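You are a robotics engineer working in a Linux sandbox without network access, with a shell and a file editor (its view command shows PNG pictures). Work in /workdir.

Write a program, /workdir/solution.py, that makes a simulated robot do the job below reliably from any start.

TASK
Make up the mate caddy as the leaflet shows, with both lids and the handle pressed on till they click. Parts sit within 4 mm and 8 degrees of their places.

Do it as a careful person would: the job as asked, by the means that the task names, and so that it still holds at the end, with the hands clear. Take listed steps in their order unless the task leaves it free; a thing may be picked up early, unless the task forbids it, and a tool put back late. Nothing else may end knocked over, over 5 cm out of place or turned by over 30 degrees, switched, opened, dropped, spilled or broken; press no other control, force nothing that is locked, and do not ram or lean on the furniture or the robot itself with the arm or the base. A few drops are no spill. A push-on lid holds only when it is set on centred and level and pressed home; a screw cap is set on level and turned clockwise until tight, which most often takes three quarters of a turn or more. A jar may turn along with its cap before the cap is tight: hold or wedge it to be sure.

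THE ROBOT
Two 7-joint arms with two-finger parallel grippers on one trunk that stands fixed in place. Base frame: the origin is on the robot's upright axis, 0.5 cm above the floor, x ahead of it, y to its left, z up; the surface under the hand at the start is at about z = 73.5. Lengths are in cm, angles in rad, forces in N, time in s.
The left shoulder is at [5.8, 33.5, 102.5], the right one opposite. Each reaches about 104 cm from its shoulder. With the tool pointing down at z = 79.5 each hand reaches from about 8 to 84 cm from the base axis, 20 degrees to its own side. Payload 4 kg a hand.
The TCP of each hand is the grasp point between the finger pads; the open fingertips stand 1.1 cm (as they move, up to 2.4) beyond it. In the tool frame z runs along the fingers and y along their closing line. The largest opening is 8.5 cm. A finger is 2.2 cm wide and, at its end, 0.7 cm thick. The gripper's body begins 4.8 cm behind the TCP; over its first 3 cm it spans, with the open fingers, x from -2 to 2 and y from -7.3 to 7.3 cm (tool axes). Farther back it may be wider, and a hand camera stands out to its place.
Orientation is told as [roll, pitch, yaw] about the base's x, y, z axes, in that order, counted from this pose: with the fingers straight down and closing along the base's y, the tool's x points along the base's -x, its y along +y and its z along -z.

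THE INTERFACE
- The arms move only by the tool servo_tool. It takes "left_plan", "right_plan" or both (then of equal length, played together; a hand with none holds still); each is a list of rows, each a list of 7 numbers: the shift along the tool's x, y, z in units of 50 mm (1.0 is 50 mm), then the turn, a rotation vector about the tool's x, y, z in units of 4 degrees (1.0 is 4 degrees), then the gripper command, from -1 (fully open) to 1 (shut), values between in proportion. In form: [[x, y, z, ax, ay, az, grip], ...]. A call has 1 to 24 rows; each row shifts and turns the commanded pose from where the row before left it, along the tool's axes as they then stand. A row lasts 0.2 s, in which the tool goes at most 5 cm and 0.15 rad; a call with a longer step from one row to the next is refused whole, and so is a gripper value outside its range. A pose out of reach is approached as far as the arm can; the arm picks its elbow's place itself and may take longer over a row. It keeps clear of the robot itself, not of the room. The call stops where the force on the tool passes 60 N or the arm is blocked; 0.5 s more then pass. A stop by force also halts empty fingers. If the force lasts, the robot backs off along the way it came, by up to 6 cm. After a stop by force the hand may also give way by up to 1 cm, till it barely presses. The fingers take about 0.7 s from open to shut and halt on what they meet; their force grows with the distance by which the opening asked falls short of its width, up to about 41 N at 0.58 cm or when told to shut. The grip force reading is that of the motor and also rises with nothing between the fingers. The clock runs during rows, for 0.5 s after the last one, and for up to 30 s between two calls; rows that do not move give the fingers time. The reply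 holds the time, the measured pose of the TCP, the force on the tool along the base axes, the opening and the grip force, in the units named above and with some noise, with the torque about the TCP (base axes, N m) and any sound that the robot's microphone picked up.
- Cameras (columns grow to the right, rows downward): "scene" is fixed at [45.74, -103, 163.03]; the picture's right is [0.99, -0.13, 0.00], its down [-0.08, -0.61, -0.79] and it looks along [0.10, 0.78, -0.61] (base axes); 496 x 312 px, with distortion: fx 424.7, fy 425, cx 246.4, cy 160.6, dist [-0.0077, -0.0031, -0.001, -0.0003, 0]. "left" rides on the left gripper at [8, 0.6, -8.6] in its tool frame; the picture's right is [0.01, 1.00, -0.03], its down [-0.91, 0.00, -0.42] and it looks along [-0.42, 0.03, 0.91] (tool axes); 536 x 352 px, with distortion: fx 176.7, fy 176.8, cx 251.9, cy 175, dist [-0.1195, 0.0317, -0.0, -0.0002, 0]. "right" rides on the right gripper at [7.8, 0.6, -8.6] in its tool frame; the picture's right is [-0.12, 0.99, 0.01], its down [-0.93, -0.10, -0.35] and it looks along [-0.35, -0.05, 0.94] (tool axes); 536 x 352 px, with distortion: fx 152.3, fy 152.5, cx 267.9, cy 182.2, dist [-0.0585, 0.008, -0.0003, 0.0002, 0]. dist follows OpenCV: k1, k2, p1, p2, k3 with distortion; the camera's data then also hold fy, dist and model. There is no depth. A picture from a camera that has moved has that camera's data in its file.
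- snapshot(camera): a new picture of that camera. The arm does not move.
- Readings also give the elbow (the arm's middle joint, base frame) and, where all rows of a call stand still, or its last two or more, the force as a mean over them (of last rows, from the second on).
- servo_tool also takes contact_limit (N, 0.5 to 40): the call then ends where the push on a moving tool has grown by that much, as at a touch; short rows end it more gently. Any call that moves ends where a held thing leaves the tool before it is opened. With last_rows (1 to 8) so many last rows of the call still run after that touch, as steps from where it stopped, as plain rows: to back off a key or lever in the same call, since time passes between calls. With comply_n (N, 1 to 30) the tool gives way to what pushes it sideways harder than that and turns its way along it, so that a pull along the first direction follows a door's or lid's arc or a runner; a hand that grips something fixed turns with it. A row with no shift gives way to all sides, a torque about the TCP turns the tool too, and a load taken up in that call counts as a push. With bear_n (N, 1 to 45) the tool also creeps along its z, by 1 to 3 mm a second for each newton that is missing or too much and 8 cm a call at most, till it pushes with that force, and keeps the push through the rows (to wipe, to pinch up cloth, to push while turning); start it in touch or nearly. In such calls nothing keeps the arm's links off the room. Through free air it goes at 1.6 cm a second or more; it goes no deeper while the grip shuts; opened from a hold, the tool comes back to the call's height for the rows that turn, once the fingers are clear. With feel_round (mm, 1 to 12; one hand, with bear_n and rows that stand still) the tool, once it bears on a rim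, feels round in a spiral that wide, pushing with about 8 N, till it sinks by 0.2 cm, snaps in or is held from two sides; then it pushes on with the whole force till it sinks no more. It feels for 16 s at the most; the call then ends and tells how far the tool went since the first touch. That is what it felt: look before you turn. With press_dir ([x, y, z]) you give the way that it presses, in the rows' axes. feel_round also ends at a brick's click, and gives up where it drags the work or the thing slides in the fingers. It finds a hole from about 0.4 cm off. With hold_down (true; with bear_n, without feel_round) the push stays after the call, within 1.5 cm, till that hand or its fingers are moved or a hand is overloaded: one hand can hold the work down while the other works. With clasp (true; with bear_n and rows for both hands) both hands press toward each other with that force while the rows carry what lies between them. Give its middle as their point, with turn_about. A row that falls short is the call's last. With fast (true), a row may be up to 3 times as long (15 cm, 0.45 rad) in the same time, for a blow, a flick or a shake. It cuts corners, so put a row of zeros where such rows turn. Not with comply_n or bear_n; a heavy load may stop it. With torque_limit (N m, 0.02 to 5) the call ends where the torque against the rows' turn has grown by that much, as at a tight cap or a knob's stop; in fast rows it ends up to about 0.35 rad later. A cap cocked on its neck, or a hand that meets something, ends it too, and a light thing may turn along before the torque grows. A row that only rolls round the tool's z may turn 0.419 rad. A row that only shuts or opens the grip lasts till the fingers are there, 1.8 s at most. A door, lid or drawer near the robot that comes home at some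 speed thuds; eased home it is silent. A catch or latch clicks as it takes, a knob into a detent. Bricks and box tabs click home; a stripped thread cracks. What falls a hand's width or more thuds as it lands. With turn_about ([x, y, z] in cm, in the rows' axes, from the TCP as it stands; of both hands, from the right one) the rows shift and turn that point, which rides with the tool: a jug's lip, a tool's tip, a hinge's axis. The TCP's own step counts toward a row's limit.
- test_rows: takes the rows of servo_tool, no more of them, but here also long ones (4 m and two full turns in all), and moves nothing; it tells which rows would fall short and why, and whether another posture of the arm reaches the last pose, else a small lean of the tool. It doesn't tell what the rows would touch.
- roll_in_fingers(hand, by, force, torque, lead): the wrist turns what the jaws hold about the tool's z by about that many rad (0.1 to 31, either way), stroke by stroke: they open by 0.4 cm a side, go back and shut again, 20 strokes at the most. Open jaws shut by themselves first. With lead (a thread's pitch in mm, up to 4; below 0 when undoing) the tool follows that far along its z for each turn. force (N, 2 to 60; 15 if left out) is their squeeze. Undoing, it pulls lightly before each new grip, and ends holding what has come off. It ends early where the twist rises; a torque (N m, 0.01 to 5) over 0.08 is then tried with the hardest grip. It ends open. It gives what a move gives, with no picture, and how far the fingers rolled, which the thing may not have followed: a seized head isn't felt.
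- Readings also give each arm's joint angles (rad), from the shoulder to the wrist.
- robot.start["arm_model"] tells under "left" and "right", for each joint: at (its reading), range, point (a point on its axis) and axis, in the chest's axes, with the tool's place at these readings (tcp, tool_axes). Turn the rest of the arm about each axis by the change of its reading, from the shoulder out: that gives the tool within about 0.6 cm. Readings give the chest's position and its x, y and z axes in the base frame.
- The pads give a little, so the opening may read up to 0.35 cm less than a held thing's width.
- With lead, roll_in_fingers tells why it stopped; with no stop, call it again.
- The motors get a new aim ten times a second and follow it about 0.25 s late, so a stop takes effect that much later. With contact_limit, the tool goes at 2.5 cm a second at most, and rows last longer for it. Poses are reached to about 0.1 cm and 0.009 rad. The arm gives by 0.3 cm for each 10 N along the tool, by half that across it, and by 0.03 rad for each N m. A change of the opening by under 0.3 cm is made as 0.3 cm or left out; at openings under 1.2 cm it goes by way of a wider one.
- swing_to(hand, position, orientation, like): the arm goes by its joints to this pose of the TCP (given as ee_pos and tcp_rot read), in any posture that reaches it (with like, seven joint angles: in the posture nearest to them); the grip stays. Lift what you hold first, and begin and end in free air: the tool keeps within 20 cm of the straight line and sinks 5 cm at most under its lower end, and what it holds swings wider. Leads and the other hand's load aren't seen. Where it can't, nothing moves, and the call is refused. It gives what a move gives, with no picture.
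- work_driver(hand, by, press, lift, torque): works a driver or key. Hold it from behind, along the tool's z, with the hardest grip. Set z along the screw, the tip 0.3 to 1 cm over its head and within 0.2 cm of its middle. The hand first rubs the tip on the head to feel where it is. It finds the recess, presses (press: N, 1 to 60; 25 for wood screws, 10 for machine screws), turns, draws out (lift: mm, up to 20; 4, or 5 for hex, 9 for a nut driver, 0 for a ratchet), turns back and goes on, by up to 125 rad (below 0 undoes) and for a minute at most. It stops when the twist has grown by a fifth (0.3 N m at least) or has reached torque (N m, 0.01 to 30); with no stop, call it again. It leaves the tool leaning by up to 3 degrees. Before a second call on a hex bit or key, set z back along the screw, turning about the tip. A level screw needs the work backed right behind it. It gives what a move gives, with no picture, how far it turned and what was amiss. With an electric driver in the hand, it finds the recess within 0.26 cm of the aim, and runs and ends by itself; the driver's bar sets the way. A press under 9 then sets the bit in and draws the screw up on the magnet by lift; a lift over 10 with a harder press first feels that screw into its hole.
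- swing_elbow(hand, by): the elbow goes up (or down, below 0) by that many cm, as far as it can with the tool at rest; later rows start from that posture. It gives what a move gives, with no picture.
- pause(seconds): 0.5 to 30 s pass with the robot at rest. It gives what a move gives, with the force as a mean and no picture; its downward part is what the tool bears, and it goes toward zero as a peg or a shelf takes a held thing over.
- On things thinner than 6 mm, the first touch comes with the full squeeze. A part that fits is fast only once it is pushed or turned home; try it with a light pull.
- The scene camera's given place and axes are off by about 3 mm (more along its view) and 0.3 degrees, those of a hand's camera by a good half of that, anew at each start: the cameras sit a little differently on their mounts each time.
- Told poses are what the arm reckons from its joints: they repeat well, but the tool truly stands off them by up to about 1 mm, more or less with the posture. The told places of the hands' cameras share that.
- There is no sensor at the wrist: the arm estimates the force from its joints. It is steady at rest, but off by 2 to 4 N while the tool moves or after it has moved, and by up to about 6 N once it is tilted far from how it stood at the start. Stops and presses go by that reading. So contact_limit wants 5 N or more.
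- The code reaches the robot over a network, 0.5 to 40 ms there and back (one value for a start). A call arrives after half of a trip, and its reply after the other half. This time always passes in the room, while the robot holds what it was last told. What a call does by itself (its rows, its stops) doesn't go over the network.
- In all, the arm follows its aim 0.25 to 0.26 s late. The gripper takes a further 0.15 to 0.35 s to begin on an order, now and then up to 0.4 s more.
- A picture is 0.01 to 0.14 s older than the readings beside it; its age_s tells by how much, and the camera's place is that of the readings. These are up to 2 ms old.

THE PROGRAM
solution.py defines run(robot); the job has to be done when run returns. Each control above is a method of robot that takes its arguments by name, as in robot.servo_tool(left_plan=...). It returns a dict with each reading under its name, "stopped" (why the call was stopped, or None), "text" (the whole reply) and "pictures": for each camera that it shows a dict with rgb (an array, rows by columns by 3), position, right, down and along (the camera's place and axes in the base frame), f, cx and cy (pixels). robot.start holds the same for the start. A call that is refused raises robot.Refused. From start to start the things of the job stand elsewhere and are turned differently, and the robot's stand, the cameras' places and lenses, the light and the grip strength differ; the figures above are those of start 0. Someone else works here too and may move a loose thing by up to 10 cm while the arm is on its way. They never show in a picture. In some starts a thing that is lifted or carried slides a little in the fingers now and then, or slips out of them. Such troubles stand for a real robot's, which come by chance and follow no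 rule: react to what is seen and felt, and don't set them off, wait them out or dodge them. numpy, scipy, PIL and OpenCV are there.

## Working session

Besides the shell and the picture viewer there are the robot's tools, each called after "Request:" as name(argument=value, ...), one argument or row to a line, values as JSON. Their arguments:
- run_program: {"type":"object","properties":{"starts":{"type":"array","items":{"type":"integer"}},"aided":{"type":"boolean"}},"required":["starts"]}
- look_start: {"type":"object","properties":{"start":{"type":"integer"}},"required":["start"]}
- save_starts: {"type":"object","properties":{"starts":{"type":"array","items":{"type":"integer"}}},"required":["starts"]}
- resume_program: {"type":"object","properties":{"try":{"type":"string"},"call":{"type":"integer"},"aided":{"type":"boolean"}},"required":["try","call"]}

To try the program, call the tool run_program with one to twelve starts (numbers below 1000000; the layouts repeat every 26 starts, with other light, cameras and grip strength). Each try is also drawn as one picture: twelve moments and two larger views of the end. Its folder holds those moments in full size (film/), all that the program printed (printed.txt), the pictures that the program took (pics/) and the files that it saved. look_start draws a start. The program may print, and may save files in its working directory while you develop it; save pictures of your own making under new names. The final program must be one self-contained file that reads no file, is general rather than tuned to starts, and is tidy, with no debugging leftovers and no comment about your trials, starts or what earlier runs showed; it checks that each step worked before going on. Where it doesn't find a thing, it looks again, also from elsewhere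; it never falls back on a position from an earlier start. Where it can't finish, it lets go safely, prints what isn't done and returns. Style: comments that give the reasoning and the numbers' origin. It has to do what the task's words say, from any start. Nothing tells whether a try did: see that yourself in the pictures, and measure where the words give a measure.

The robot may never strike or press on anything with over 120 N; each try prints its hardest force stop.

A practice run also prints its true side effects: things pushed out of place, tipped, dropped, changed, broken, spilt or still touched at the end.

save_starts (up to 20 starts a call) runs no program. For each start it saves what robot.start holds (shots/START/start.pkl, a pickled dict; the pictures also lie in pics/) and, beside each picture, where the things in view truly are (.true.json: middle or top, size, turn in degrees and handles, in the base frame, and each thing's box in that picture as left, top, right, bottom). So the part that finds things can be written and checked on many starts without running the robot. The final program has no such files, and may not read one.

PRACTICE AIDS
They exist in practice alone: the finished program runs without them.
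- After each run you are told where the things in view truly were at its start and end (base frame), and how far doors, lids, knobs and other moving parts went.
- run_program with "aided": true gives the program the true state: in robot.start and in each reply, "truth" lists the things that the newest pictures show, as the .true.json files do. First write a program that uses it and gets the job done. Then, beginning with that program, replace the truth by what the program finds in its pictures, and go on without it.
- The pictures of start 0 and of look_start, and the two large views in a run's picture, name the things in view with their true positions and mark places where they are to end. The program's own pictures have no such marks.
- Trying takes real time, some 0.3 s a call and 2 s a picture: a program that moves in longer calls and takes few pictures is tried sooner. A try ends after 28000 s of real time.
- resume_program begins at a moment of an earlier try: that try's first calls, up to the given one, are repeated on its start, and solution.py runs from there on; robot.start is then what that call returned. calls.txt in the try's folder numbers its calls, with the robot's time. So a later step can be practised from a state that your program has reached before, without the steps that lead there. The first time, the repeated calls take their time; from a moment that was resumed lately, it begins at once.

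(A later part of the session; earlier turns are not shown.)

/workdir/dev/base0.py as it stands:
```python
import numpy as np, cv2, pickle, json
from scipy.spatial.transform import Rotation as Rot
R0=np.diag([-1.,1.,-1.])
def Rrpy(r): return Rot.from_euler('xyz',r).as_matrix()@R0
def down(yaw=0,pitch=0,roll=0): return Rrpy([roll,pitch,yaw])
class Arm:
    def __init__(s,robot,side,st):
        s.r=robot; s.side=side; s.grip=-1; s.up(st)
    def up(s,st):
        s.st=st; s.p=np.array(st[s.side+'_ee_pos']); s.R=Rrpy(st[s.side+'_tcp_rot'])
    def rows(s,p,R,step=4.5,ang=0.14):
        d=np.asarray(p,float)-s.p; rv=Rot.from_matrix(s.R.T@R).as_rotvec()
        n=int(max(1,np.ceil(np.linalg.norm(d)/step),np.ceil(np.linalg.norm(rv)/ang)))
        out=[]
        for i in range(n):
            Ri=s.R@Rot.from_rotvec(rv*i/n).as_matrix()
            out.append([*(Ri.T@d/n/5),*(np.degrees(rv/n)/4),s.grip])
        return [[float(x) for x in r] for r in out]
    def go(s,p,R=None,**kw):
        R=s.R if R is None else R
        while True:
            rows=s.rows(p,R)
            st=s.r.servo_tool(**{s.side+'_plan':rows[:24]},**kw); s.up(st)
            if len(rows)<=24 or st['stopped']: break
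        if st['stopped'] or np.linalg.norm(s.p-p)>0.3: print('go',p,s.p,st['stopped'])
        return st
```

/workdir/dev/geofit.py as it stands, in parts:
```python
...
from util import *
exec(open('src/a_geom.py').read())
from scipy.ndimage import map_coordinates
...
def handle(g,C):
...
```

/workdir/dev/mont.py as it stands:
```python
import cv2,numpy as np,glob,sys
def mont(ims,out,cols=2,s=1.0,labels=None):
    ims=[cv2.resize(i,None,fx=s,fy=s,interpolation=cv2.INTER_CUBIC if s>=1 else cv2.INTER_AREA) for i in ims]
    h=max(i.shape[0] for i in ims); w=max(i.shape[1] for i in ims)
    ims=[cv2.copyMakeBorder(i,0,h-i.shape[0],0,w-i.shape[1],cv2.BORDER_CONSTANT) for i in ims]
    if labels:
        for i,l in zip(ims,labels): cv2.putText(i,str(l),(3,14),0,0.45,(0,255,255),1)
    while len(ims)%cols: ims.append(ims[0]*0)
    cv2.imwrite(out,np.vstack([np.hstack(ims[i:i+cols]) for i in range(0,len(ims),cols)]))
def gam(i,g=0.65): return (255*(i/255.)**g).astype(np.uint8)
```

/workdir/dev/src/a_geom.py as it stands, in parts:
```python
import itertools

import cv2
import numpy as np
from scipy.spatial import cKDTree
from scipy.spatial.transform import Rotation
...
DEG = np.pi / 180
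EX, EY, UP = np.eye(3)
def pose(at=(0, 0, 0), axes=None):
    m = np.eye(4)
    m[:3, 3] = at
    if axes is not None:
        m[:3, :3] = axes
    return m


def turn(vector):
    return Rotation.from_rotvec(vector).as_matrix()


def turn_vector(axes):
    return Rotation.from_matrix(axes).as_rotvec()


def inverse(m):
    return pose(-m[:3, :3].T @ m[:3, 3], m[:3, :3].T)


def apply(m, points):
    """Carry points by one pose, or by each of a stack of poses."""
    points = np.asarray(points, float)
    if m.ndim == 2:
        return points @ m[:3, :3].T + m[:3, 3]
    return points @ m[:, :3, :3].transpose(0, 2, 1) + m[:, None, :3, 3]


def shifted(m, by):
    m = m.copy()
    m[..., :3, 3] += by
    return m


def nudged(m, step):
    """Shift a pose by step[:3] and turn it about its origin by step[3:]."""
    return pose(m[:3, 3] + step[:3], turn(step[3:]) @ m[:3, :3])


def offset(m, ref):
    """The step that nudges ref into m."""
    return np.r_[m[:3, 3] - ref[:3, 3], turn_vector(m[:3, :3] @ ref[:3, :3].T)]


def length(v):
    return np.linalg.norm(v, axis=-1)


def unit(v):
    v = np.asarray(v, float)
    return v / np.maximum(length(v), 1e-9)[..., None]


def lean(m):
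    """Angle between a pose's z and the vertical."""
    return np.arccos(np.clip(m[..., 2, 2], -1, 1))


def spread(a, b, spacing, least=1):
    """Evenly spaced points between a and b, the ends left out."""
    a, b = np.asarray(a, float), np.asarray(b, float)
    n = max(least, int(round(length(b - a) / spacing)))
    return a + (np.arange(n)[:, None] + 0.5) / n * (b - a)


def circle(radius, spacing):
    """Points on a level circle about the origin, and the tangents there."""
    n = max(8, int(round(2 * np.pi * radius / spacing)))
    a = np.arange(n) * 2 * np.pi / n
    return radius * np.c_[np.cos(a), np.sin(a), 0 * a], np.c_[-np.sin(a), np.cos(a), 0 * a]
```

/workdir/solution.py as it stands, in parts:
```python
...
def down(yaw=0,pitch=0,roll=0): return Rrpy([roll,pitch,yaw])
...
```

Request:
run_program(
  starts=[0],
  aided=true,
)

```text
start 0: the program ran to its end; ended at 69 s after 62 calls; force stops 0; side effects: none; picture: runs/008_start0/film.png
truly, at the start (base frame, cm): mate caddy box middle [68.5, 4.9, 76.3], turned -104.0 degrees; well plate middle [67.2, 41.0, 75.5], turned 87.0 degrees; yerba tin middle [50.9, 10.3, 77.2], turned -117.0 degrees; sugar tin middle [77.9, 0.7, 77.2], turned -41.0 degrees; mate gourd middle [47.7, 17.1, 77.2], turned -82.0 degrees; bombilla middle [73.2, -24.1, 82.0], turned -45.0 degrees; yerba tin lid middle [54.5, -12.3, 74.8], turned -41.0 degrees; sugar tin lid middle [52.5, -26.6, 74.8], turned -113.0 degrees; caddy handle middle [76.3, -25.3, 82.7], turned 56.0 degrees
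truly, at the end (base frame, cm): mate caddy box middle [68.7, 5.8, 76.3], turned -104.0 degrees; well plate middle [69.7, 5.6, 77.2], turned -104.0 degrees; yerba tin middle [50.9, 10.3, 77.2], turned -117.0 degrees; sugar tin middle [77.9, 0.7, 77.2], turned -41.0 degrees; mate gourd middle [47.7, 17.1, 77.2], turned -82.0 degrees; bombilla middle [73.2, -24.1, 82.0], turned -45.0 degrees; yerba tin lid middle [54.5, -12.3, 74.8], turned -41.0 degrees; sugar tin lid middle [52.5, -26.6, 74.8], turned -113.0 degrees; caddy handle middle [76.3, -25.3, 82.7], turned 56.0 degrees; parts board middle [75.1, -26.5, 75.9], turned -120.0 degrees; leaflet middle [98.0, 19.9, 85.8], turned -77.0 degrees; ribbed rest middle [67.5, 41.1, 74.3], turned -77.0 degrees
, 'tilt': 0, 'foot_top_z': [75.2, 75.8]}
{'name': 'mate caddy box', 'centre': [68.5, 4.9, 76.3], 'size': [26.3, 11.9, 5.7], 'yaw': -104.0, 'tilt': 0, 'foot_top_z': [73.5, 79.2]}
{'name': 'well plate', 'centre': [67.2, 41.0, 84.0], 'size': [22.0, 8.3, 0.6], 'yaw': 88.0, 'tilt': 1, 'foot_top_z': [83.6, 84.4]}
mid 60.1 [0. 0. 0.] [0. 0. 0.] [0.3, 0.8, 0.0] [-0.066, 0.904, -0.429, 1.126, 0.356, 1.182, 1.312]
over 64.8 [ 0.067 -0.052 -0.05 ] [-0.001  0.002  0.003] [0.5, 0.4, -0.3] [0.328, 1.26, -0.668, 0.513, 0.634, 1.471, 2.744]
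{'name': 'mate caddy box', 'centre': [68.5, 4.9, 76.3], 'size': [26.3, 11.9, 5.7], 'yaw': -104.0, 'tilt': 0, 'foot_top_z': [73.5, 79.2]}
{'name': 'well plate', 'centre': [69.5, 4.6, 80.0], 'size': [22.0, 8.3, 0.6], 'yaw': -104.0, 'tilt': 0, 'foot_top_z': [79.7, 80.3]}
go [np.float64(68.73291674523067), np.float64(1.702265972631377), 78] [68.79  1.74 79.16] stopped in row 1 (left hand): the force on the tool changed by as much as was asked; the commanded pose now lies on the row's line, as far along as the tool got
clock: 67.0
left_ee_pos: [68.79, 1.74, 79.16]
left_tcp_rot: [-0.002, 0.0, -0.241]
left_ft_force: [0.6, -0.3, 0.9]
left_moment: [0.06, -0.01, 0.27]
left_grip_width: 1.67
left_grasp_force: 41.1
left_joint angles: [0.318, 1.283, -0.658, 0.557, 0.635, 1.41, 2.731]
left_elbow: [44.4, 21.0, 114.78]
right_ee_pos: [34.99, -34.97, 109.97]
right_tcp_rot: [0.0, 0.0, 0.0]
right_ft_force: [-1.7, -0.7, -1.0]
right_moment: [0.05, -0.07, -0.03]
right_grip_width: 8.53
right_grasp_force: 0.0
right_joint angles: [-1.649, 0.187, -1.772, 1.71, 0.185, 1.471, 2.998]
right_elbow: [4.1, -40.1, 143.91]
left joints allow a turn about the tool's z of: [0.349, -6.109]
chest position: [0.01, -0.01, 102.47]
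chest axes: [[1.0, 0.0, 0.0], [0.0, 1.0, 0.0], [0.0, 0.0, 1.0]]
stopped in row 1 (left hand): the force on the tool changed by as much as was asked; the commanded pose now lies on the row's line, as far along as the tool got
{'name': 'mate caddy box', 'centre': [68.5, 4.9, 76.3], 'size': [26.3, 11.9, 5.7], 'yaw': -104.0, 'tilt': 0, 'foot_top_z': [73.5, 79.2]}
{'name': 'well plate', 'centre': [69.5, 4.7, 77.2], 'size': [22.0, 8.3, 0.6], 'yaw': -104.0, 'tilt': 0, 'foot_top_z': [76.9, 77.5]}
{'name': 'mate caddy box', 'centre': [68.7, 5.8, 76.3], 'size': [26.3, 11.9, 5.7], 'yaw': -104.0, 'tilt': 0, 'foot_top_z': [73.5, 79.2]}
{'name': 'well plate', 'centre': [69.7, 5.6, 77.2], 'size': [22.0, 8.3, 0.6], 'yaw': -104.0, 'tilt': 0, 'foot_top_z': [76.9, 77.5]}
```

```bash
cd /workdir; grep -v "^right_\|^chest" $(ls -d runs/* | tail -1)/printed.txt | cut -c1-220
```

```text
swing 4.960500955581665 12.7
long 14.9 [0.   0.19 0.07] [0.003 0.004 0.006] [-0.4, 1.0, 0.7] [0.117, 0.799, -0.223, 0.979, 0.166, 1.384, 0.328]
1.5831315517425537
pause 15.9 [0.   0.19 0.07] [0.003 0.004 0.006] [-0.3, 0.9, 0.7] [0.117, 0.799, -0.223, 0.979, 0.166, 1.384, 0.328]
pause 17.0 [0.   0.19 0.06] [0.003 0.004 0.006] [-0.3, 0.9, 0.6] [0.117, 0.799, -0.223, 0.979, 0.166, 1.384, 0.328]
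zero 18.4 [-0.01  0.08 -0.02] [0.003 0.004 0.006] [-0.8, 1.2, 1.0] [0.119, 0.799, -0.223, 0.981, 0.166, 1.381, 0.326]
zero 19.1 [-0.01  0.1  -0.03] [0.003 0.004 0.006] [-0.8, 1.2, 1.1] [0.119, 0.799, -0.223, 0.981, 0.166, 1.381, 0.326]
corr 19.9 [-0.06  0.   -0.03] [ 0.003 -0.005 -0.002] [-1.0, 1.6, 1.1] [0.119, 0.792, -0.227, 0.997, 0.168, 1.367, 0.332]
corr 20.6 [ 0.04 -0.02  0.07] [-0.006  0.004 -0.003] [-0.8, 0.6, 1.0] [0.113, 0.799, -0.23, 0.979, 0.161, 1.382, 0.339]
d0.02 21.3 [-0.01 -0.02 -0.06] [0.003 0.004 0.006] [-0.5, 0.0, 1.4] [0.12, 0.801, -0.223, 0.979, 0.166, 1.381, 0.326]
d0.05 22.0 [0.04 0.07 0.01] [ 0.003 -0.005 -0.002] [-0.3, 0.0, 0.4] [0.117, 0.796, -0.225, 0.988, 0.168, 1.37, 0.333]
d-0.05 22.8 [-0.02 -0.02  0.03] [ 0.003 -0.005 -0.002] [0.1, 0.3, 1.6] [0.119, 0.792, -0.225, 0.993, 0.168, 1.367, 0.332]
d0.20 23.5 [ 0.02 -0.05 -0.06] [-0.004  0.006 -0.002] [-0.6, 0.0, 1.6] [0.115, 0.806, -0.229, 0.97, 0.161, 1.384, 0.339]
r0.004 24.2 [0.01 0.1  0.07] [-0.007 -0.003  0.003] [-0.2, -0.2, 1.4] [0.112, 0.798, -0.227, 0.984, 0.161, 1.37, 0.332]
r-0.010 24.9 [-0.02 -0.04 -0.07] [0.003 0.004 0.004] [-0.6, -0.3, 0.9] [0.12, 0.806, -0.225, 0.97, 0.166, 1.386, 0.335]
long 27.7 [-0.08 -0.05 -0.07] [ 0.005 -0.008 -0.003] [0.9, 0.2, -0.1] [0.784, 0.803, 0.216, 0.911, 0.15, 1.384, -1.415]
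1.630143404006958
pause 28.8 [-0.1  -0.03 -0.03] [ 0.005 -0.008 -0.005] [1.3, 0.2, 0.1] [0.784, 0.801, 0.216, 0.913, 0.152, 1.382, -1.414]
pause 29.8 [-0.1  -0.03 -0.04] [ 0.005 -0.008 -0.005] [1.3, 0.3, 0.1] [0.784, 0.801, 0.216, 0.913, 0.152, 1.382, -1.414]
zero 30.5 [-0.1  -0.03 -0.03] [ 0.005 -0.008 -0.005] [1.3, 0.2, 0.1] [0.784, 0.801, 0.216, 0.913, 0.152, 1.382, -1.414]
zero 31.2 [-0.1  -0.03 -0.03] [ 0.005 -0.008 -0.005] [1.3, 0.2, 0.2] [0.784, 0.801, 0.216, 0.913, 0.152, 1.382, -1.414]
corr 31.9 [ 0.   -0.04 -0.06] [-0.002  0.002  0.002] [0.8, 0.1, -0.2] [0.773, 0.808, 0.213, 0.895, 0.14, 1.398, -1.412]
corr 32.7 [0.02 0.09 0.08] [-0.002  0.002  0.002] [0.5, 0.3, -0.4] [0.771, 0.806, 0.213, 0.897, 0.14, 1.396, -1.41]
d0.02 33.4 [ 0.04 -0.05 -0.07] [ 0.004  0.001 -0.004] [0.3, 0.6, 0.0] [0.777, 0.81, 0.215, 0.894, 0.145, 1.398, -1.408]
d0.05 34.1 [-0.03 -0.04  0.08] [ 0.003 -0.    -0.002] [0.1, 0.7, -0.3] [0.775, 0.81, 0.215, 0.892, 0.145, 1.4, -1.407]
d-0.05 34.8 [-0.07  0.01 -0.06] [-0.006  0.002  0.006] [0.1, 1.3, 0.1] [0.773, 0.805, 0.213, 0.902, 0.138, 1.391, -1.415]
d0.20 35.5 [0.03 0.05 0.  ] [ 0.003 -0.    -0.002] [0.0, 0.5, -0.3] [0.773, 0.812, 0.215, 0.888, 0.143, 1.4, -1.405]
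r0.004 36.3 [0.01 0.05 0.  ] [ 0.003 -0.    -0.006] [-0.2, 0.5, -0.2] [0.773, 0.812, 0.215, 0.888, 0.143, 1.4, -1.405]
r-0.010 37.0 [-0.02 -0.08  0.06] [-0.006  0.001  0.004] [0.7, 0.5, 0.0] [0.77, 0.81, 0.211, 0.89, 0.138, 1.396, -1.405]
-1 40.6 8.53 0.1 [54.99 50.05 90.08]
-0.6 41.8 6.85 0.1 [55.08 50.04 90.05]
-0.2 42.9 5.12 0.0 [55.08 50.04 90.05]
0.2 44.1 3.44 0.1 [55.08 50.04 90.05]
0.6 45.2 1.71 0.1 [55.08 50.04 90.05]
0.8 46.4 0.87 0.1 [55.08 50.04 90.05]
1 47.5 0.0 32.9 [55.08 50.04 90.05]
clock: 54.6
left_ee_pos: [67.43, 44.04, 77.41]
left_tcp_rot: [0.002, 0.005, 3.086]
left_ft_force: [0.1, 1.1, 1.9]
left_moment: [-0.01, -0.1, 0.1]
left_grip_width: 4.25
left_grasp_force: 0.1
left_joint angles: [-0.209, 1.011, -0.065, 1.119, 0.061, 1.011, 0.201]
left_elbow: [40.68, 40.99, 124.9]
left joints allow a turn about the tool's z of: [3.316, -3.84]
grip 56.0 [0. 0. 0.] [-0.002  0.002 -0.003] [0.6, 1.7, 1.9] [-0.208, 1.014, -0.063, 1.107, 0.061, 1.025, 0.199]
1.67 40.9
{'name': 'mate caddy box', 'centre': [68.5, 4.9, 76.3], 'size': [26.3, 11.9, 5.7], 'yaw': -104.0, 'tilt': 0, 'foot_top_z': [73.5, 79.2]}
{'name': 'well plate', 'centre': [67.2, 41.0, 75.5], 'size': [22.0, 8.3, 0.6], 'yaw': 87.0, 'tilt': 0, 'foot_top_z': [75.2, 75.8]}
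{'name': 'mate caddy box', 'centre': [68.5, 4.9, 76.3], 'size': [26.3, 11.9, 5.7], 'yaw': -104.0, 'tilt': 0, 'foot_top_z': [73.5, 79.2]}
{'name': 'well plate', 'centre': [67.2, 41.0, 84.0], 'size': [22.0, 8.3, 0.6], 'yaw': 88.0, 'tilt': 1, 'foot_top_z': [83.6, 84.4]}
mid 60.1 [0. 0. 0.] [0. 0. 0.] [0.3, 0.8, 0.0] [-0.066, 0.904, -0.429, 1.126, 0.356, 1.182, 1.312]
over 64.8 [ 0.067 -0.052 -0.05 ] [-0.001  0.002  0.003] [0.5, 0.4, -0.3] [0.328, 1.26, -0.668, 0.513, 0.634, 1.471, 2.744]
{'name': 'mate caddy box', 'centre': [68.5, 4.9, 76.3], 'size': [26.3, 11.9, 5.7], 'yaw': -104.0, 'tilt': 0, 'foot_top_z': [73.5, 79.2]}
{'name': 'well plate', 'centre': [69.5, 4.6, 80.0], 'size': [22.0, 8.3, 0.6], 'yaw': -104.0, 'tilt': 0, 'foot_top_z': [79.7, 80.3]}
go [np.float64(68.73291674523067), np.float64(1.702265972631377), 78] [68.79  1.74 79.16] stopped in row 1 (left hand): the force on the tool changed by as much as was asked; the commanded pose now lies on the row's line
clock: 67.0
left_ee_pos: [68.79, 1.74, 79.16]
left_tcp_rot: [-0.002, 0.0, -0.241]
left_ft_force: [0.6, -0.3, 0.9]
left_moment: [0.06, -0.01, 0.27]
left_grip_width: 1.67
left_grasp_force: 41.1
left_joint angles: [0.318, 1.283, -0.658, 0.557, 0.635, 1.41, 2.731]
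left_elbow: [44.4, 21.0, 114.78]
left joints allow a turn about the tool's z of: [0.349, -6.109]
stopped in row 1 (left hand): the force on the tool changed by as much as was asked; the commanded pose now lies on the row's line, as far along as the tool got
{'name': 'mate caddy box', 'centre': [68.5, 4.9, 76.3], 'size': [26.3, 11.9, 5.7], 'yaw': -104.0, 'tilt': 0, 'foot_top_z': [73.5, 79.2]}
{'name': 'well plate', 'centre': [69.5, 4.7, 77.2], 'size': [22.0, 8.3, 0.6], 'yaw': -104.0, 'tilt': 0, 'foot_top_z': [76.9, 77.5]}
{'name': 'mate caddy box', 'centre': [68.7, 5.8, 76.3], 'size': [26.3, 11.9, 5.7], 'yaw': -104.0, 'tilt': 0, 'foot_top_z': [73.5, 79.2]}
{'name': 'well plate', 'centre': [69.7, 5.6, 77.2], 'size': [22.0, 8.3, 0.6], 'yaw': -104.0, 'tilt': 0, 'foot_top_z': [76.9, 77.5]}
```

```bash
cd /workdir/dev; tail -8 ../runs/008_start0/calls.txt; python3 -c "
from util import *
fs=sorted(glob.glob('../runs/008_start0/pics/*left.png'))[1:]
fs=[fs[i] for i in (0,2,4,6,7,8,10,11,12)]
mont([gam(cv2.imread(f)[::-1,::-1]) for f in fs],'../v/a.png',3,1.1,[f.split('/')[-1] for f in fs])
"
```

```text
55 64.1 s servo_tool
56 64.8 s servo_tool
57 64.8 s snapshot
58 67.0 s servo_tool
59 67.0 s snapshot
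60 68.2 s servo_tool
61 69.1 s servo_tool
62 69.1 s snapshot
```

View /workdir/v/a.png

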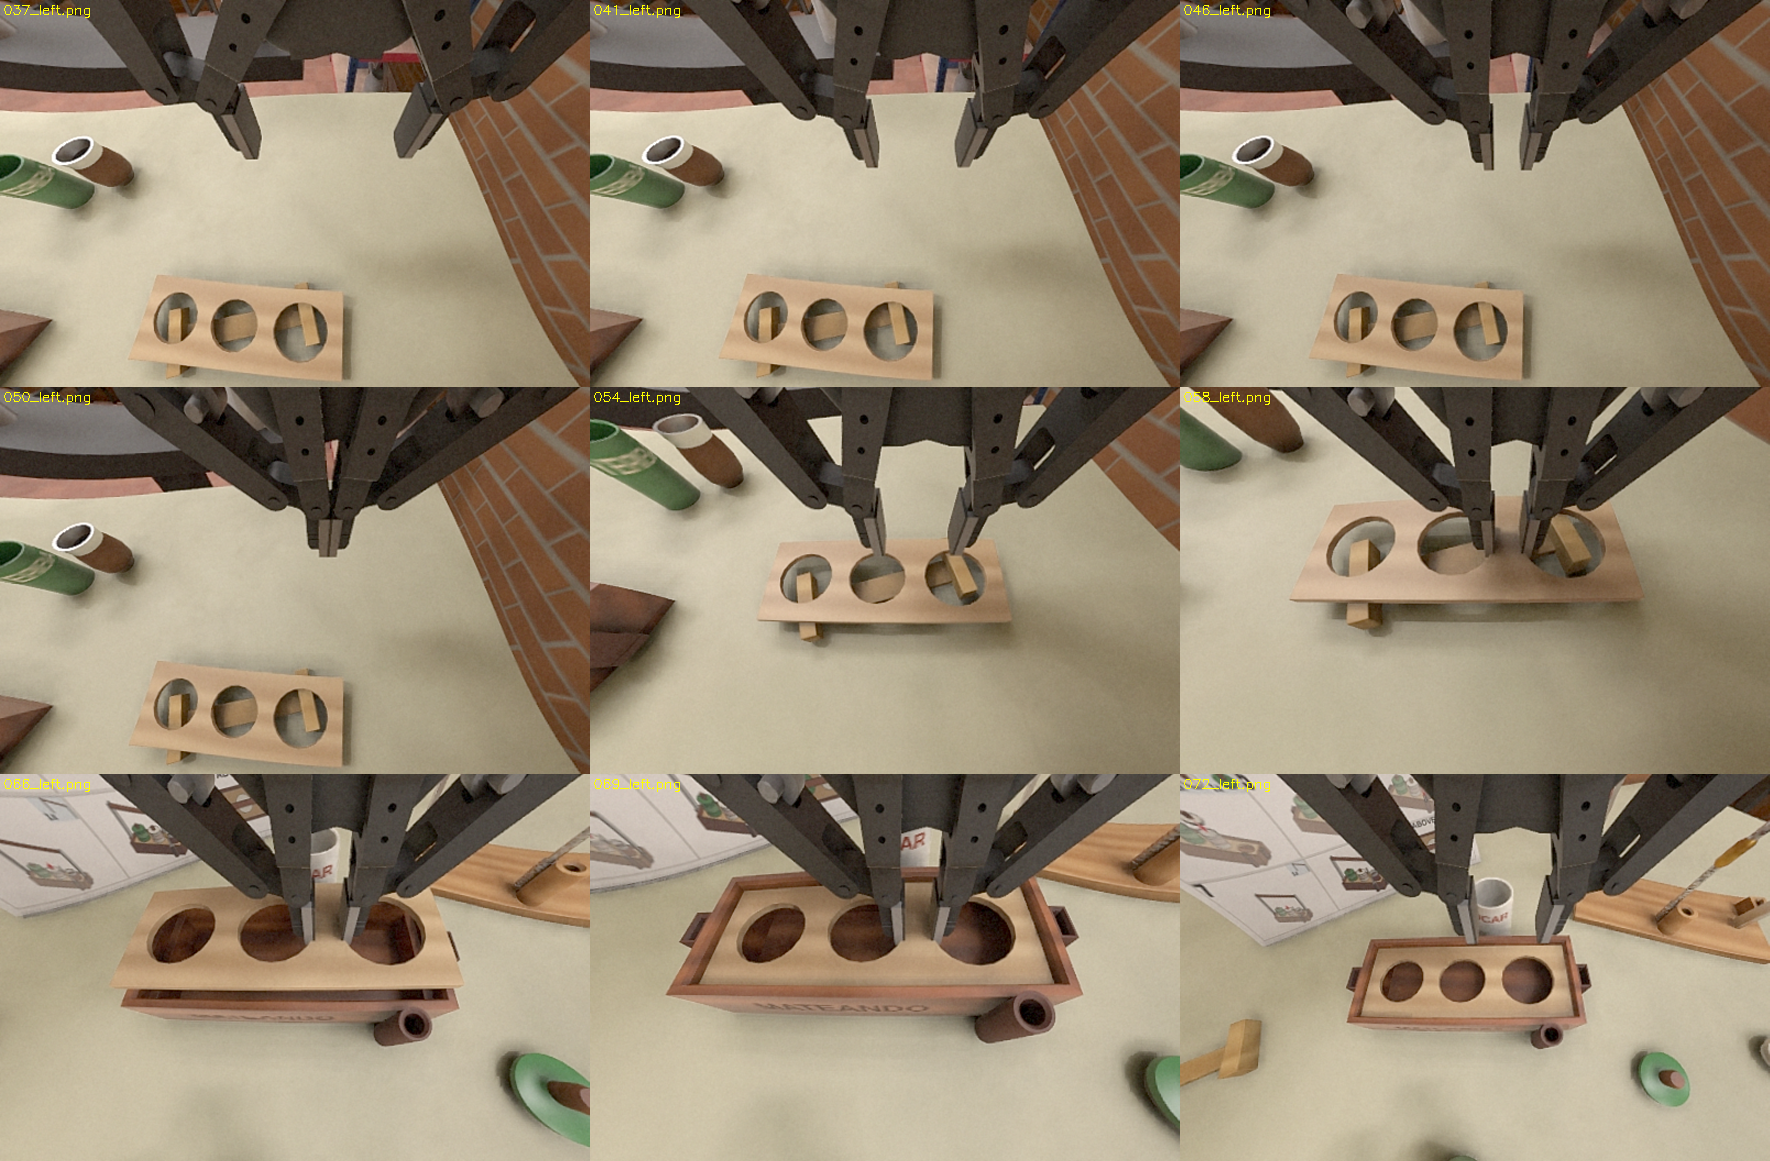

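```bash
cd /workdir; cat dev/base0.py > solution.py; cat >> solution.py <<'EOF'
import time
def run(robot):
    np.set_printoptions(precision=3,suppress=True,linewidth=200)
    L=Arm(robot,'left',robot.start)
    def tr(tag):
        print(tag,L.st['clock'],L.p,L.st['left_ft_force'],L.st['left_joint angles'],[(t['centre'],t['yaw']) for t in L.st['truth'] if t['name'] in('well plate','mate caddy box')])
    tr('s')
    L.grip=0.1; L.up(robot.servo_tool(left_plan=[[0]*6+[.1]])); tr('open')
    L.up(robot.servo_tool(left_plan=[[0,0,-.1,0,0,0,.1]]*6)); tr('up')
    L.up(robot.servo_tool(left_plan=[[0,0,-.9,0,0,0,.1]])); tr('up')
    L.up(robot.servo_tool(left_plan=[[0,0,-.9,0,0,0,.1]])); tr('up')
    print(robot.test_rows(left_plan=[[0,0,-.9,0,0,0,.1]]*6))
    for n,a in ((20,.1),(4,.5),(2,1)):
        t=time.time(); L.up(robot.servo_tool(left_plan=[[a*.99,0,0,0,0,0,.1]]*n)); tr('x'); print(time.time()-t)
    t=time.time(); robot.snapshot(camera='left'); print(time.time()-t)
    t=time.time(); robot.snapshot(camera='scene'); print(time.time()-t)
    t=time.time(); L.up(robot.swing_elbow(hand='left',by=10)); tr('elbow'); print(time.time()-t)
    import os; print(os.cpu_count(),os.getcwd())
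    t=time.process_time()
    while time.process_time()-t<5: pass
    t=time.time(); L.up(robot.servo_tool(left_plan=[[0]*6+[.1]])); tr('after 5 s'); print(time.time()-t)
EOF
```

```text
(no output)
```

Request:
resume_program(
  try="008_start0",
  call=58,
  aided=true,
)

```text
start 0: the program ran to its end; ended at 86 s after 12 calls; force stops 0; side effects: none; picture: runs/009_start0/film.png
truly, at the start (base frame, cm): mate caddy box middle [68.5, 4.9, 76.3], turned -104.0 degrees; well plate middle [67.2, 41.0, 75.5], turned 87.0 degrees; yerba tin middle [50.9, 10.3, 77.2], turned -117.0 degrees; sugar tin middle [77.9, 0.7, 77.2], turned -41.0 degrees; mate gourd middle [47.7, 17.1, 77.2], turned -82.0 degrees; bombilla middle [73.2, -24.1, 82.0], turned -45.0 degrees; yerba tin lid middle [54.5, -12.3, 74.8], turned -41.0 degrees; sugar tin lid middle [52.5, -26.6, 74.8], turned -113.0 degrees; caddy handle middle [76.3, -25.3, 82.7], turned 56.0 degrees
truly, at the end (base frame, cm): mate caddy box middle [68.7, 5.8, 76.3], turned -104.0 degrees; well plate middle [69.7, 5.6, 77.2], turned -104.0 degrees; yerba tin middle [50.9, 10.3, 77.2], turned -117.0 degrees; sugar tin middle [77.9, 0.7, 77.2], turned -41.0 degrees; mate gourd middle [47.7, 17.1, 77.2], turned -82.0 degrees; bombilla middle [73.2, -24.1, 82.0], turned -45.0 degrees; yerba tin lid middle [54.5, -12.3, 74.8], turned -41.0 degrees; sugar tin lid middle [52.5, -26.6, 74.8], turned -113.0 degrees; caddy handle middle [76.3, -25.3, 82.7], turned 56.0 degrees
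e': [26.3, 11.9, 5.7], 'yaw': -104.0, 'tilt': 0, 'foot_top_z': [73.5, 79.2]}, {'name': 'well plate', 'centre': [69.7, 5.6, 77.2], 'size': [22.0, 8.3, 0.6], 'yaw': -104.0, 'tilt': 0, 'foot_top_z': [76.9, 77.5]}, {'name': 'yerba tin', 'centre': [50.9, 10.3, 77.2], 'size': [5.0, 5.0, 7.4], 'yaw': -117.0, 'tilt': 0, 'foot_top_z': [73.5, 80.9]}, {'name': 'sugar tin', 'centre': [77.9, 0.7, 77.2], 'size': [5.0, 5.0, 7.4], 'yaw': -41.0, 'tilt': 0, 'foot_top_z': [73.5, 80.9]}, {'name': 'mate gourd', 'centre': [47.7, 17.1, 77.2], 'size': [5.5, 5.5, 7.4], 'yaw': -82.0, 'tilt': 0, 'foot_top_z': [73.5, 80.9]}, {'name': 'bombilla', 'centre': [73.2, -24.1, 82.0], 'size': [1.2, 1.2, 14.8], 'yaw': -45.0, 'tilt': 0, 'foot_top_z': [74.6, 89.4]}, {'name': 'yerba tin lid', 'centre': [54.5, -12.3, 74.8], 'size': [5.1, 5.1, 2.7], 'yaw': -41.0, 'tilt': 0, 'foot_top_z': [73.5, 76.1]}, {'name': 'sugar tin lid', 'centre': [52.5, -26.6, 74.8], 'size': [5.1, 5.1, 2.7], 'yaw': -113.0, 'tilt': 0, 'foot_top_z': [73.5, 76.1]}, {'name': 'caddy handle', 'centre': [76.3, -25.3, 82.7], 'size': [25.4, 1.9, 16.2], 'yaw': 56.0, 'tilt': 0, 'foot_top_z': [74.6, 90.8]}, {'name': 'parts board', 'centre': [75.1, -26.5, 75.9], 'size': [27.6, 12.4, 5.0], 'yaw': -120.0, 'tilt': 0, 'foot_top_z': [73.5, 78.4]}, {'name': 'leaflet', 'centre': [98.0, 19.9, 85.8], 'size': [39.0, 17.9, 24.6], 'yaw': -77.0, 'tilt': 0, 'foot_top_z': [73.5, 98.1]}, {'name': 'ribbed rest', 'centre': [67.5, 41.1, 74.3], 'size': [16.1, 6.3, 1.7], 'yaw': -77.0, 'tilt': 0, 'foot_top_z': [73.5, 75.2]}], 'pictures': {}}
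x 75.8 [59.05  4.09 91.16] [0.5, -0.1, 0.1] [0.204, 0.911, -0.705, 1.049, 0.55, 1.353, 2.566] [([68.7, 5.8, 76.3], -104.0), ([69.7, 5.6, 77.2], -104.0)]
2.6670684814453125
x 77.2 [49.4   6.54 91.22] [-0.2, 0.3, 1.2] [0.106, 0.723, -0.777, 1.473, 0.531, 1.161, 2.412] [([68.7, 5.8, 76.3], -104.0), ([69.7, 5.6, 77.2], -104.0)]
0.9992794990539551
x 78.2 [39.77  8.99 91.18] [1.3, 0.9, 0.6] [0.044, 0.548, -0.84, 1.801, 0.476, 1.007, 2.307] [([68.7, 5.8, 76.3], -104.0), ([69.7, 5.6, 77.2], -104.0)]
0.6775956153869629
0.45135951042175293
0.33776354789733887
elbow 80.4 [39.83  8.97 91.2 ] [0.5, 0.9, 0.2] [0.52, 0.41, -0.127, 1.813, 0.063, 0.923, 2.707] [([68.7, 5.8, 76.3], -104.0), ([69.7, 5.6, 77.2], -104.0)]
1.237433910369873
2 /workdir/runs/009_start0
after 5 s 86.2 [39.84  8.96 91.2 ] [0.5, 0.9, 0.2] [0.52, 0.41, -0.129, 1.813, 0.063, 0.923, 2.707] [([68.7, 5.8, 76.3], -104.0), ([69.7, 5.6, 77.2], -104.0)]
2.9749557971954346
```

```bash
cd /workdir; head -5 $(ls -d runs/* | tail -1)/printed.txt | cut -c1-220
```

```text
s 67.0 [68.78  1.75 79.17] [0.6, -0.3, 0.9] [0.318, 1.283, -0.658, 0.557, 0.635, 1.41, 2.731] [([68.5, 4.9, 76.3], -104.0), ([69.5, 4.7, 77.2], -104.0)]
open 68.1 [68.74  1.74 79.13] [0.5, 0.1, 0.3] [0.318, 1.283, -0.658, 0.56, 0.635, 1.408, 2.73] [([68.7, 5.8, 76.3], -104.0), ([69.7, 5.6, 77.2], -104.0)]
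up 69.9 [68.73  1.73 82.14] [1.0, 0.6, -0.3] [0.326, 1.253, -0.66, 0.524, 0.625, 1.466, 2.744] [([68.7, 5.8, 76.3], -104.0), ([69.7, 5.6, 77.2], -104.0)]
up 70.6 [68.69  1.69 86.55] [0.4, 0.5, -0.6] [0.349, 1.222, -0.66, 0.433, 0.611, 1.569, 2.775] [([68.7, 5.8, 76.3], -104.0), ([69.7, 5.6, 77.2], -104.0)]
up 71.3 [68.67  1.73 91.09] [0.2, 1.0, 0.2] [0.391, 1.215, -0.649, 0.274, 0.606, 1.705, 2.826] [([68.7, 5.8, 76.3], -104.0), ([69.7, 5.6, 77.2], -104.0)]
```

```bash
cd /workdir; cat dev/base0.py > solution.py; cat >> solution.py <<'EOF'
import time
def run(robot):
    np.set_printoptions(precision=3,suppress=True,linewidth=200)
    L=Arm(robot,'left',robot.start)
    def tr(tag):
        print(tag,L.st['clock'],L.p,L.st['left_ft_force'],L.st['left_grip_width'],L.st['left_grasp_force'],[(t['centre'],t['yaw']) for t in L.st['truth'] if t['name'] in('well plate','mate caddy box')])
    tr('s')
    L.up(robot.pause(seconds=2)); tr('pause')
    for w in (1.3,1.65,2.0,2.35,2.7,3.05,3.4,3.85):
        L.up(robot.servo_tool(left_plan=[[0]*6+[1-w/4.265]])); tr(w)
EOF
```

```text
(no output)
```

Request:
resume_program(
  try="008_start0",
  call=58,
  aided=true,
)

```text
start 0: the program ran to its end; ended at 79 s after 9 calls; force stops 0; side effects: the hand isn't clear of mat plate; picture: runs/010_start0/film.png
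truly, at the start (base frame, cm): mate caddy box middle [68.5, 4.9, 76.3], turned -104.0 degrees; well plate middle [67.2, 41.0, 75.5], turned 87.0 degrees; yerba tin middle [50.9, 10.3, 77.2], turned -117.0 degrees; sugar tin middle [77.9, 0.7, 77.2], turned -41.0 degrees; mate gourd middle [47.7, 17.1, 77.2], turned -82.0 degrees; bombilla middle [73.2, -24.1, 82.0], turned -45.0 degrees; yerba tin lid middle [54.5, -12.3, 74.8], turned -41.0 degrees; sugar tin lid middle [52.5, -26.6, 74.8], turned -113.0 degrees; caddy handle middle [76.3, -25.3, 82.7], turned 56.0 degrees
truly, at the end (base frame, cm): mate caddy box middle [68.5, 5.0, 76.3], turned -104.0 degrees; well plate middle [69.5, 4.7, 77.2], turned -104.0 degrees; yerba tin middle [50.9, 10.3, 77.2], turned -117.0 degrees; sugar tin middle [77.9, 0.7, 77.2], turned -41.0 degrees; mate gourd middle [47.7, 17.1, 77.2], turned -82.0 degrees; bombilla middle [73.2, -24.1, 82.0], turned -45.0 degrees; yerba tin lid middle [54.5, -12.3, 74.8], turned -41.0 degrees; sugar tin lid middle [52.5, -26.6, 74.8], turned -113.0 degrees; caddy handle middle [76.3, -25.3, 82.7], turned 56.0 degrees; parts board middle [75.1, -26.5, 75.9], turned -120.0 degrees; leaflet middle [98.0, 19.9, 85.8], turned -77.0 degrees; ribbed rest middle [67.5, 41.1, 74.3], turned -77.0 degrees
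s 67.0 [68.78  1.75 79.17] [0.6, -0.3, 0.9] 1.67 41.1 [([68.5, 4.9, 76.3], -104.0), ([69.5, 4.7, 77.2], -104.0)]
pause 69.5 [68.77  1.73 79.17] [0.8, -0.4, 0.2] 1.67 40.4 [([68.5, 4.9, 76.3], -104.0), ([69.5, 4.7, 77.2], -104.0)]
1.3 70.8 [68.78  1.73 79.17] [0.7, -0.1, 0.8] 1.67 21.5 [([68.5, 4.9, 76.3], -104.0), ([69.5, 4.7, 77.2], -104.0)]
1.65 72.2 [68.79  1.81 79.18] [1.5, 0.9, 0.1] 1.71 1.0 [([68.5, 5.1, 76.3], -104.0), ([69.5, 4.8, 77.2], -104.0)]
2.0 73.4 [68.76  1.69 79.16] [1.0, 0.2, -0.1] 2.01 0.0 [([68.5, 5.0, 76.3], -104.0), ([69.5, 4.7, 77.2], -104.0)]
2.35 74.6 [68.76  1.69 79.16] [1.0, 0.3, -0.1] 2.33 0.1 [([68.5, 5.0, 76.3], -104.0), ([69.5, 4.7, 77.2], -104.0)]
2.7 75.8 [68.76  1.69 79.16] [1.0, 0.2, -0.1] 2.73 0.0 [([68.5, 5.0, 76.3], -104.0), ([69.5, 4.7, 77.2], -104.0)]
3.05 77.1 [68.76  1.69 79.16] [1.0, 0.2, -0.1] 3.01 0.0 [([68.5, 5.0, 76.3], -104.0), ([69.5, 4.7, 77.2], -104.0)]
3.4 78.3 [68.75  1.69 79.16] [1.0, 0.2, -0.1] 3.41 0.1 [([68.5, 5.0, 76.3], -104.0), ([69.5, 4.7, 77.2], -104.0)]
3.85 79.4 [68.76  1.69 79.16] [0.9, 0.3, -0.1] 3.81 0.1 [([68.5, 5.0, 76.3], -104.0), ([69.5, 4.7, 77.2], -104.0)]
```

```bash
cd /workdir/dev; cat > src/b_shapes.py <<'EOF'
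# ----------------------------------------------------------------------------
# Shapes. One model serves for seeing a thing and for keeping clear of it.
# ----------------------------------------------------------------------------

def edge_table(points, tangents, face_a, face_b, sharp):
    """Rows of: point, tangent, the normals of the two faces that meet there,
    and whether it is a crease (else it shows only as an outline)."""
    columns = [np.broadcast_to(c, points.shape) for c in (points, tangents, face_a, face_b)]
    return np.c_[(*columns, np.full(len(points), float(sharp)))]


class Block:
    def __init__(self, x, y, z, place=np.eye(4)):
        low, high = np.sort([x, y, z]).T
        self.half = (high - low) / 2
        self.place = place @ pose((high + low) / 2)
        self.back = inverse(self.place)

    def distance(self, points):
        q = np.abs(apply(self.back, points)) - self.half
        return length(np.maximum(q, 0)) + np.minimum(q.max(-1), 0)

    def edges(self, spacing):
        for k, sa, sb in itertools.product(range(3), (1, -1), (1, -1)):
            along, a, b = np.roll(np.eye(3), -k, 0) * [[1], [sa], [sb]]
            points = spread((a + b - along) * self.half, (a + b + along) * self.half, spacing)
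            yield edge_table(points, along, a, b, True)


class Turned:
    """A body of revolution about its z. The profile lists (radius, height)
    from the axis at the bottom, round the outside, back to the axis."""

    CELL = 0.02  # cm; pitch of the table of distances to the profile
    FACETS = 48  # an outline is then right to 0.2 % of the radius

    def __init__(self, profile, place=np.eye(4)):
        self.profile = np.array(profile, float)
        self.place, self.back = place, inverse(place)
        self.low, self.high = self.profile.min(0), self.profile.max(0)
        ticks = [np.arange(a, b + 2 * self.CELL, self.CELL) for a, b in zip(self.low, self.high)]
        grid = np.stack(np.meshgrid(*ticks, indexing="ij"), -1)
        gap, inside = np.full(grid.shape[:2], np.inf), np.zeros(grid.shape[:2], bool)
        for a, b in zip(self.profile, self.profile[1:]):
            share = np.clip((grid - a) @ (b - a) / ((b - a) @ (b - a)), 0, 1)
            gap = np.minimum(gap, length(grid - a - share[..., None] * (b - a)))
            if a[1] != b[1]:
                crossing = a[0] + (grid[..., 1] - a[1]) / (b[1] - a[1]) * (b[0] - a[0])
                inside ^= ((a[1] > grid[..., 1]) != (b[1] > grid[..., 1])) & (grid[..., 0] < crossing)
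        self.table = np.where(inside, -gap, gap)

    def distance(self, points):
        q = apply(self.back, points)
        flat = np.stack([np.hypot(q[..., 0], q[..., 1]), q[..., 2]], -1)
        near = np.clip(flat, self.low, self.high)
        cell = np.rint((near - self.low) / self.CELL).astype(int)
        within, beyond = self.table[cell[..., 0], cell[..., 1]], length(flat - near)
        return np.where(beyond > 0, np.hypot(np.maximum(within, 0), beyond), within)

    def edges(self, spacing):
        steps = unit(np.diff(self.profile, axis=0))

        def normals(step, radial):
            return step[1] * radial - step[0] * UP

        for (r, z), before, after in zip(self.profile[1:-1], steps, steps[1:]):
            points, tangents = circle(r, min(spacing, 0.4))
            yield edge_table(points + z * UP, tangents, normals(before, points / r),
                             normals(after, points / r), before @ after < np.cos(35 * DEG))
        half = turn(UP * np.pi / self.FACETS)
        for radial in circle(1, 2 * np.pi / self.FACETS)[0]:
            for a, b, step in zip(self.profile, self.profile[1:], steps):
                if b[1] - a[1] > spacing / 2:
                    points = spread(a[0] * radial + a[1] * UP, b[0] * radial + b[1] * UP, spacing)
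                    yield edge_table(points, step[0] * radial + step[1] * UP,
                                     normals(step, half @ radial), normals(step, half.T @ radial), False)


def rod(radius, low, high, place=np.eye(4)):
    return Turned([(0, low), (radius, low), (radius, high), (0, high)], place)


class Shape:
    """Solids less hollows, with sample points along all of its edges."""

    def __init__(self, solids, hollows=(), spacing=0.4, marks=()):
        self.solids, self.hollows = solids, hollows
        tables = list(marks)
        for body in (*solids, *hollows):
            rows = np.vstack(list(body.edges(spacing)))
            rows[:, :3] = apply(body.place, rows[:, :3])
            rows[:, 3:12] = (rows[:, 3:12].reshape(-1, 3) @ body.place[:3, :3].T).reshape(-1, 9)
            if isinstance(body, Block) or body in hollows:
                rows = self.true_edges(rows)
            tables.append(rows)
        rows = np.vstack(tables)
        self.points, self.tangents, self.face_a, self.face_b = np.split(rows[:, :12], 4, 1)
        self.sharp = rows[:, 12] > 0
        self.low, self.high = self.points.min(0), self.points.max(0)
        self.middle = (self.low + self.high) / 2
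        self.skin = self.points[np.unique(np.rint(self.points / 1.5), axis=0, return_index=True)[1]]

    def true_edges(self, rows):
        """Where bodies join, many of their right-angled edges are none of the
        whole. A true one has material in one or three of its four quarters."""
        signs = np.array([(1, 1), (1, -1), (-1, 1), (-1, -1)])
        filled = np.array([self.distance(rows[:, :3] + 0.06 * (a * rows[:, 6:9] + b * rows[:, 9:12])) < 0
                           for a, b in signs])
        count = filled.sum(0)
        outward = np.where((count == 1)[:, None], -signs[filled.argmax(0)], signs[filled.argmin(0)])
        rows[:, 6:12] *= np.repeat(outward, 3, 1)
        return rows[count % 2 == 1]

    def distance(self, points):
        d = np.min([body.distance(points) for body in self.solids], 0)
        for body in self.hollows:
            d = np.maximum(d, -body.distance(points))
        return d

    def facing(self, eyes):
        """For each eye: which samples lie on an outline, and which on a crease
        that is turned towards it."""
        a = eyes @ self.face_a.T > (self.points * self.face_a).sum(1)
        b = eyes @ self.face_b.T > (self.points * self.face_b).sum(1)
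        return a != b, a & b & self.sharp

    def hides(self, points, eye):
        """Which lines of sight from the points to the eye pass through it."""
        way = unit(eye - points)
        way[way == 0] = 1e-9
        ends = np.sort([(self.low - points) / way, (self.high - points) / way], 0)
        first = np.maximum(ends[0].max(1), 0.1)
        last = np.minimum(ends[1].min(1), length(eye - points))
        pace = 0.15  # less than the thinnest wall
        ray, k = np.nonzero(np.arange(0, max(np.max(last - first, initial=0), pace), pace)
                            < (last - first)[:, None])
        struck = self.distance(points[ray] + (first[ray] + k * pace)[:, None] * way[ray]) < -0.025
        return np.bincount(ray[struck], minlength=len(points)) > 0


# The parts at scale 1, measured in close pictures; the set as a whole comes
# some percent larger or smaller. Each has its origin in the middle of its
# underside. The box's x points to the end with the tube, the plate's x to the
# large well.
WELLS = [(-7.45, 2.7), (-0.38, 2.7), (7.0, 2.97)]  # x and radius
TUBE = np.array([8.5, -6.25, 0])
FLOOR, LEDGE, WALL = 0.6, 3.55, 5.0  # heights in the box
TIN_HEIGHT, PLUG = 7.8, 0.7  # a lid's plug goes that far into its tin
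BAR_HEIGHT, SOCKET_FLOOR = 16.0, 1.0
BOARD_HEIGHT = 1.2

BOX = Shape(
    [Block((-12.4, 12.4), (-5.2, 5.2), (0, WALL)),
     Block((-13.8, 13.8), (-1.38, 1.38), (0.7, WALL)),
     Turned([(0, 0), (1.05, 0), (1.05, 6), (0.75, 6), (0.75, FLOOR), (0, FLOOR)], pose(TUBE))],
    [Block((-11.7, 11.7), (-4.5, 4.5), (LEDGE, 9)),
     Block((-10.9, 10.9), (-4.5, 4.5), (FLOOR, LEDGE + 0.2)),
     *(Block((12.55 * end, 13.55 * end), (-1.15, 1.15), (SOCKET_FLOOR, 9)) for end in (1, -1))],
    spacing=0.5)
PLATE = Shape([Block((-11.53, 11.53), (-4.33, 4.33), (0, 0.6))],
              [rod(r, -2, 3, pose(x * EX)) for x, r in WELLS], spacing=0.5)
TIN = Shape([Turned([(0, 0), (2.4, 0), (2.6, 0.25), (2.6, TIN_HEIGHT), (2.4, TIN_HEIGHT),
                     (2.4, 0.3), (0, 0.3)])])
LID = Shape([Turned([(0, 0), (2.05, 0), (2.3, PLUG), (2.7, PLUG), (2.7, 1.05), (0.72, 1.25),
                     (0.8, 2.6), (0.65, 2.8), (0, 2.8)])], spacing=0.25)


def collar_mark(radius, height):
    points, tangents = circle(radius, 0.4)
    return edge_table(points + height * UP, tangents, points / radius, points / radius, True)


GOURD = Shape([Turned([(0, 0), (1.7, 0), (2.62, 1.6), (2.87, 3.4), (2.6, 5.4), (2.34, 6.4), (2.5, 7.8),
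                       (2.15, 7.8), (2.0, 6.4), (2.4, 3.4), (1.4, 0.8), (0, 0.8)])],
              marks=[collar_mark(2.35, 6.4)])
BOMBILLA = Shape([Turned([(0, 0), (0.45, 0), (0.65, 0.5), (0.65, 2.0), (0.38, 2.8), (0.38, 9.4), (0.64, 9.7),
                          (0.64, 11.7), (0.38, 12.0), (0.38, 15.5), (0, 15.5)])], spacing=0.3)
HANDLE = Shape([*(Block((12.75 * end, 13.35 * end), (-1, 1), (0, 17)) for end in (1, -1)),
                rod(0.9, -12.75, 12.75, pose(BAR_HEIGHT * UP, turn(EY * np.pi / 2)))], spacing=0.6)
BOARD = Shape([Block((-14.5, 14.5), (-6.5, 6.5), (0, BOARD_HEIGHT)),
               *(Block((12.2 * end, 13.9 * end), (1.0, 4.0), (1, 2.9)) for end in (1, -1)),
               Turned([(0, BOARD_HEIGHT), (1.3, BOARD_HEIGHT), (1.3, 5.2), (0.8, 5.2),
                       (0.8, BOARD_HEIGHT + 0.01), (0, BOARD_HEIGHT + 0.01)], pose(-4.5 * EY))], spacing=0.8)
LEAFLET = Shape([Block((-19.5, 19.5), (0, 0.3), (0, 29.5), pose(axes=turn(-EX * 34 * DEG)))], spacing=1.5)


class Thing:
    """A thing on the table. Its pose is None while it isn't known."""

    def __init__(self, name, shape, round_=False):
        self.name, self.shape, self.round = name, shape, round_
        self.pose, self.scale = None, 1.0
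        self.seated = False

    def own(self, points, at=None):
        """Points of the room in the shape's own axes and units."""
        return apply(inverse(self.pose if at is None else at), points) / self.scale

    def distance(self, points, within=4.0):
        """Distance to its surface; from `within` on, only a lower bound."""
        q = self.own(points)
        d = length(q - np.clip(q, self.shape.low, self.shape.high))
        near = d < within
        d[near] = np.maximum(self.shape.distance(q[near]), np.where(d[near] > 0, d[near], -np.inf))
        return d * self.scale

    def skin(self, at):
        return apply(at, self.shape.skin * self.scale)

    def middle(self):
        return apply(self.pose, self.shape.middle * self.scale)


EOF
cat > src/d_arm.py <<'EOF'
# ----------------------------------------------------------------------------
# The arms
# ----------------------------------------------------------------------------

FULL_OPENING = 8.53
TOOL_DOWN = np.diag([-1.0, 1.0, -1.0])  # the tool's axes at roll = pitch = yaw = 0


class Setback(Exception):
    """A try at a step has failed, and the step is to be begun afresh."""


def fingertip(opening):
    """How far the tips stand beyond the TCP. They swing on links of 5.7 cm,
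    from 1.1 cm when open to 2.4 cm when shut."""
    return 2.4 - 5.7 + np.sqrt(5.7 ** 2 - (opening / 2 - 0.6) ** 2)


def hand_balls(opening):
    """The hand as balls (x, y, z, radius) in the tool's axes."""
    tip, pad = fingertip(opening), opening / 2
    finger = [(x, pad + 0.4, tip - 0.4 - 0.6 * k, 0.4) for x in (-0.7, 0, 0.7) for k in range(6)]
    finger += [(0, pad + 0.75, tip - 2.2, 0.7), (0, pad + 0.95, tip - 3.4, 0.9)]
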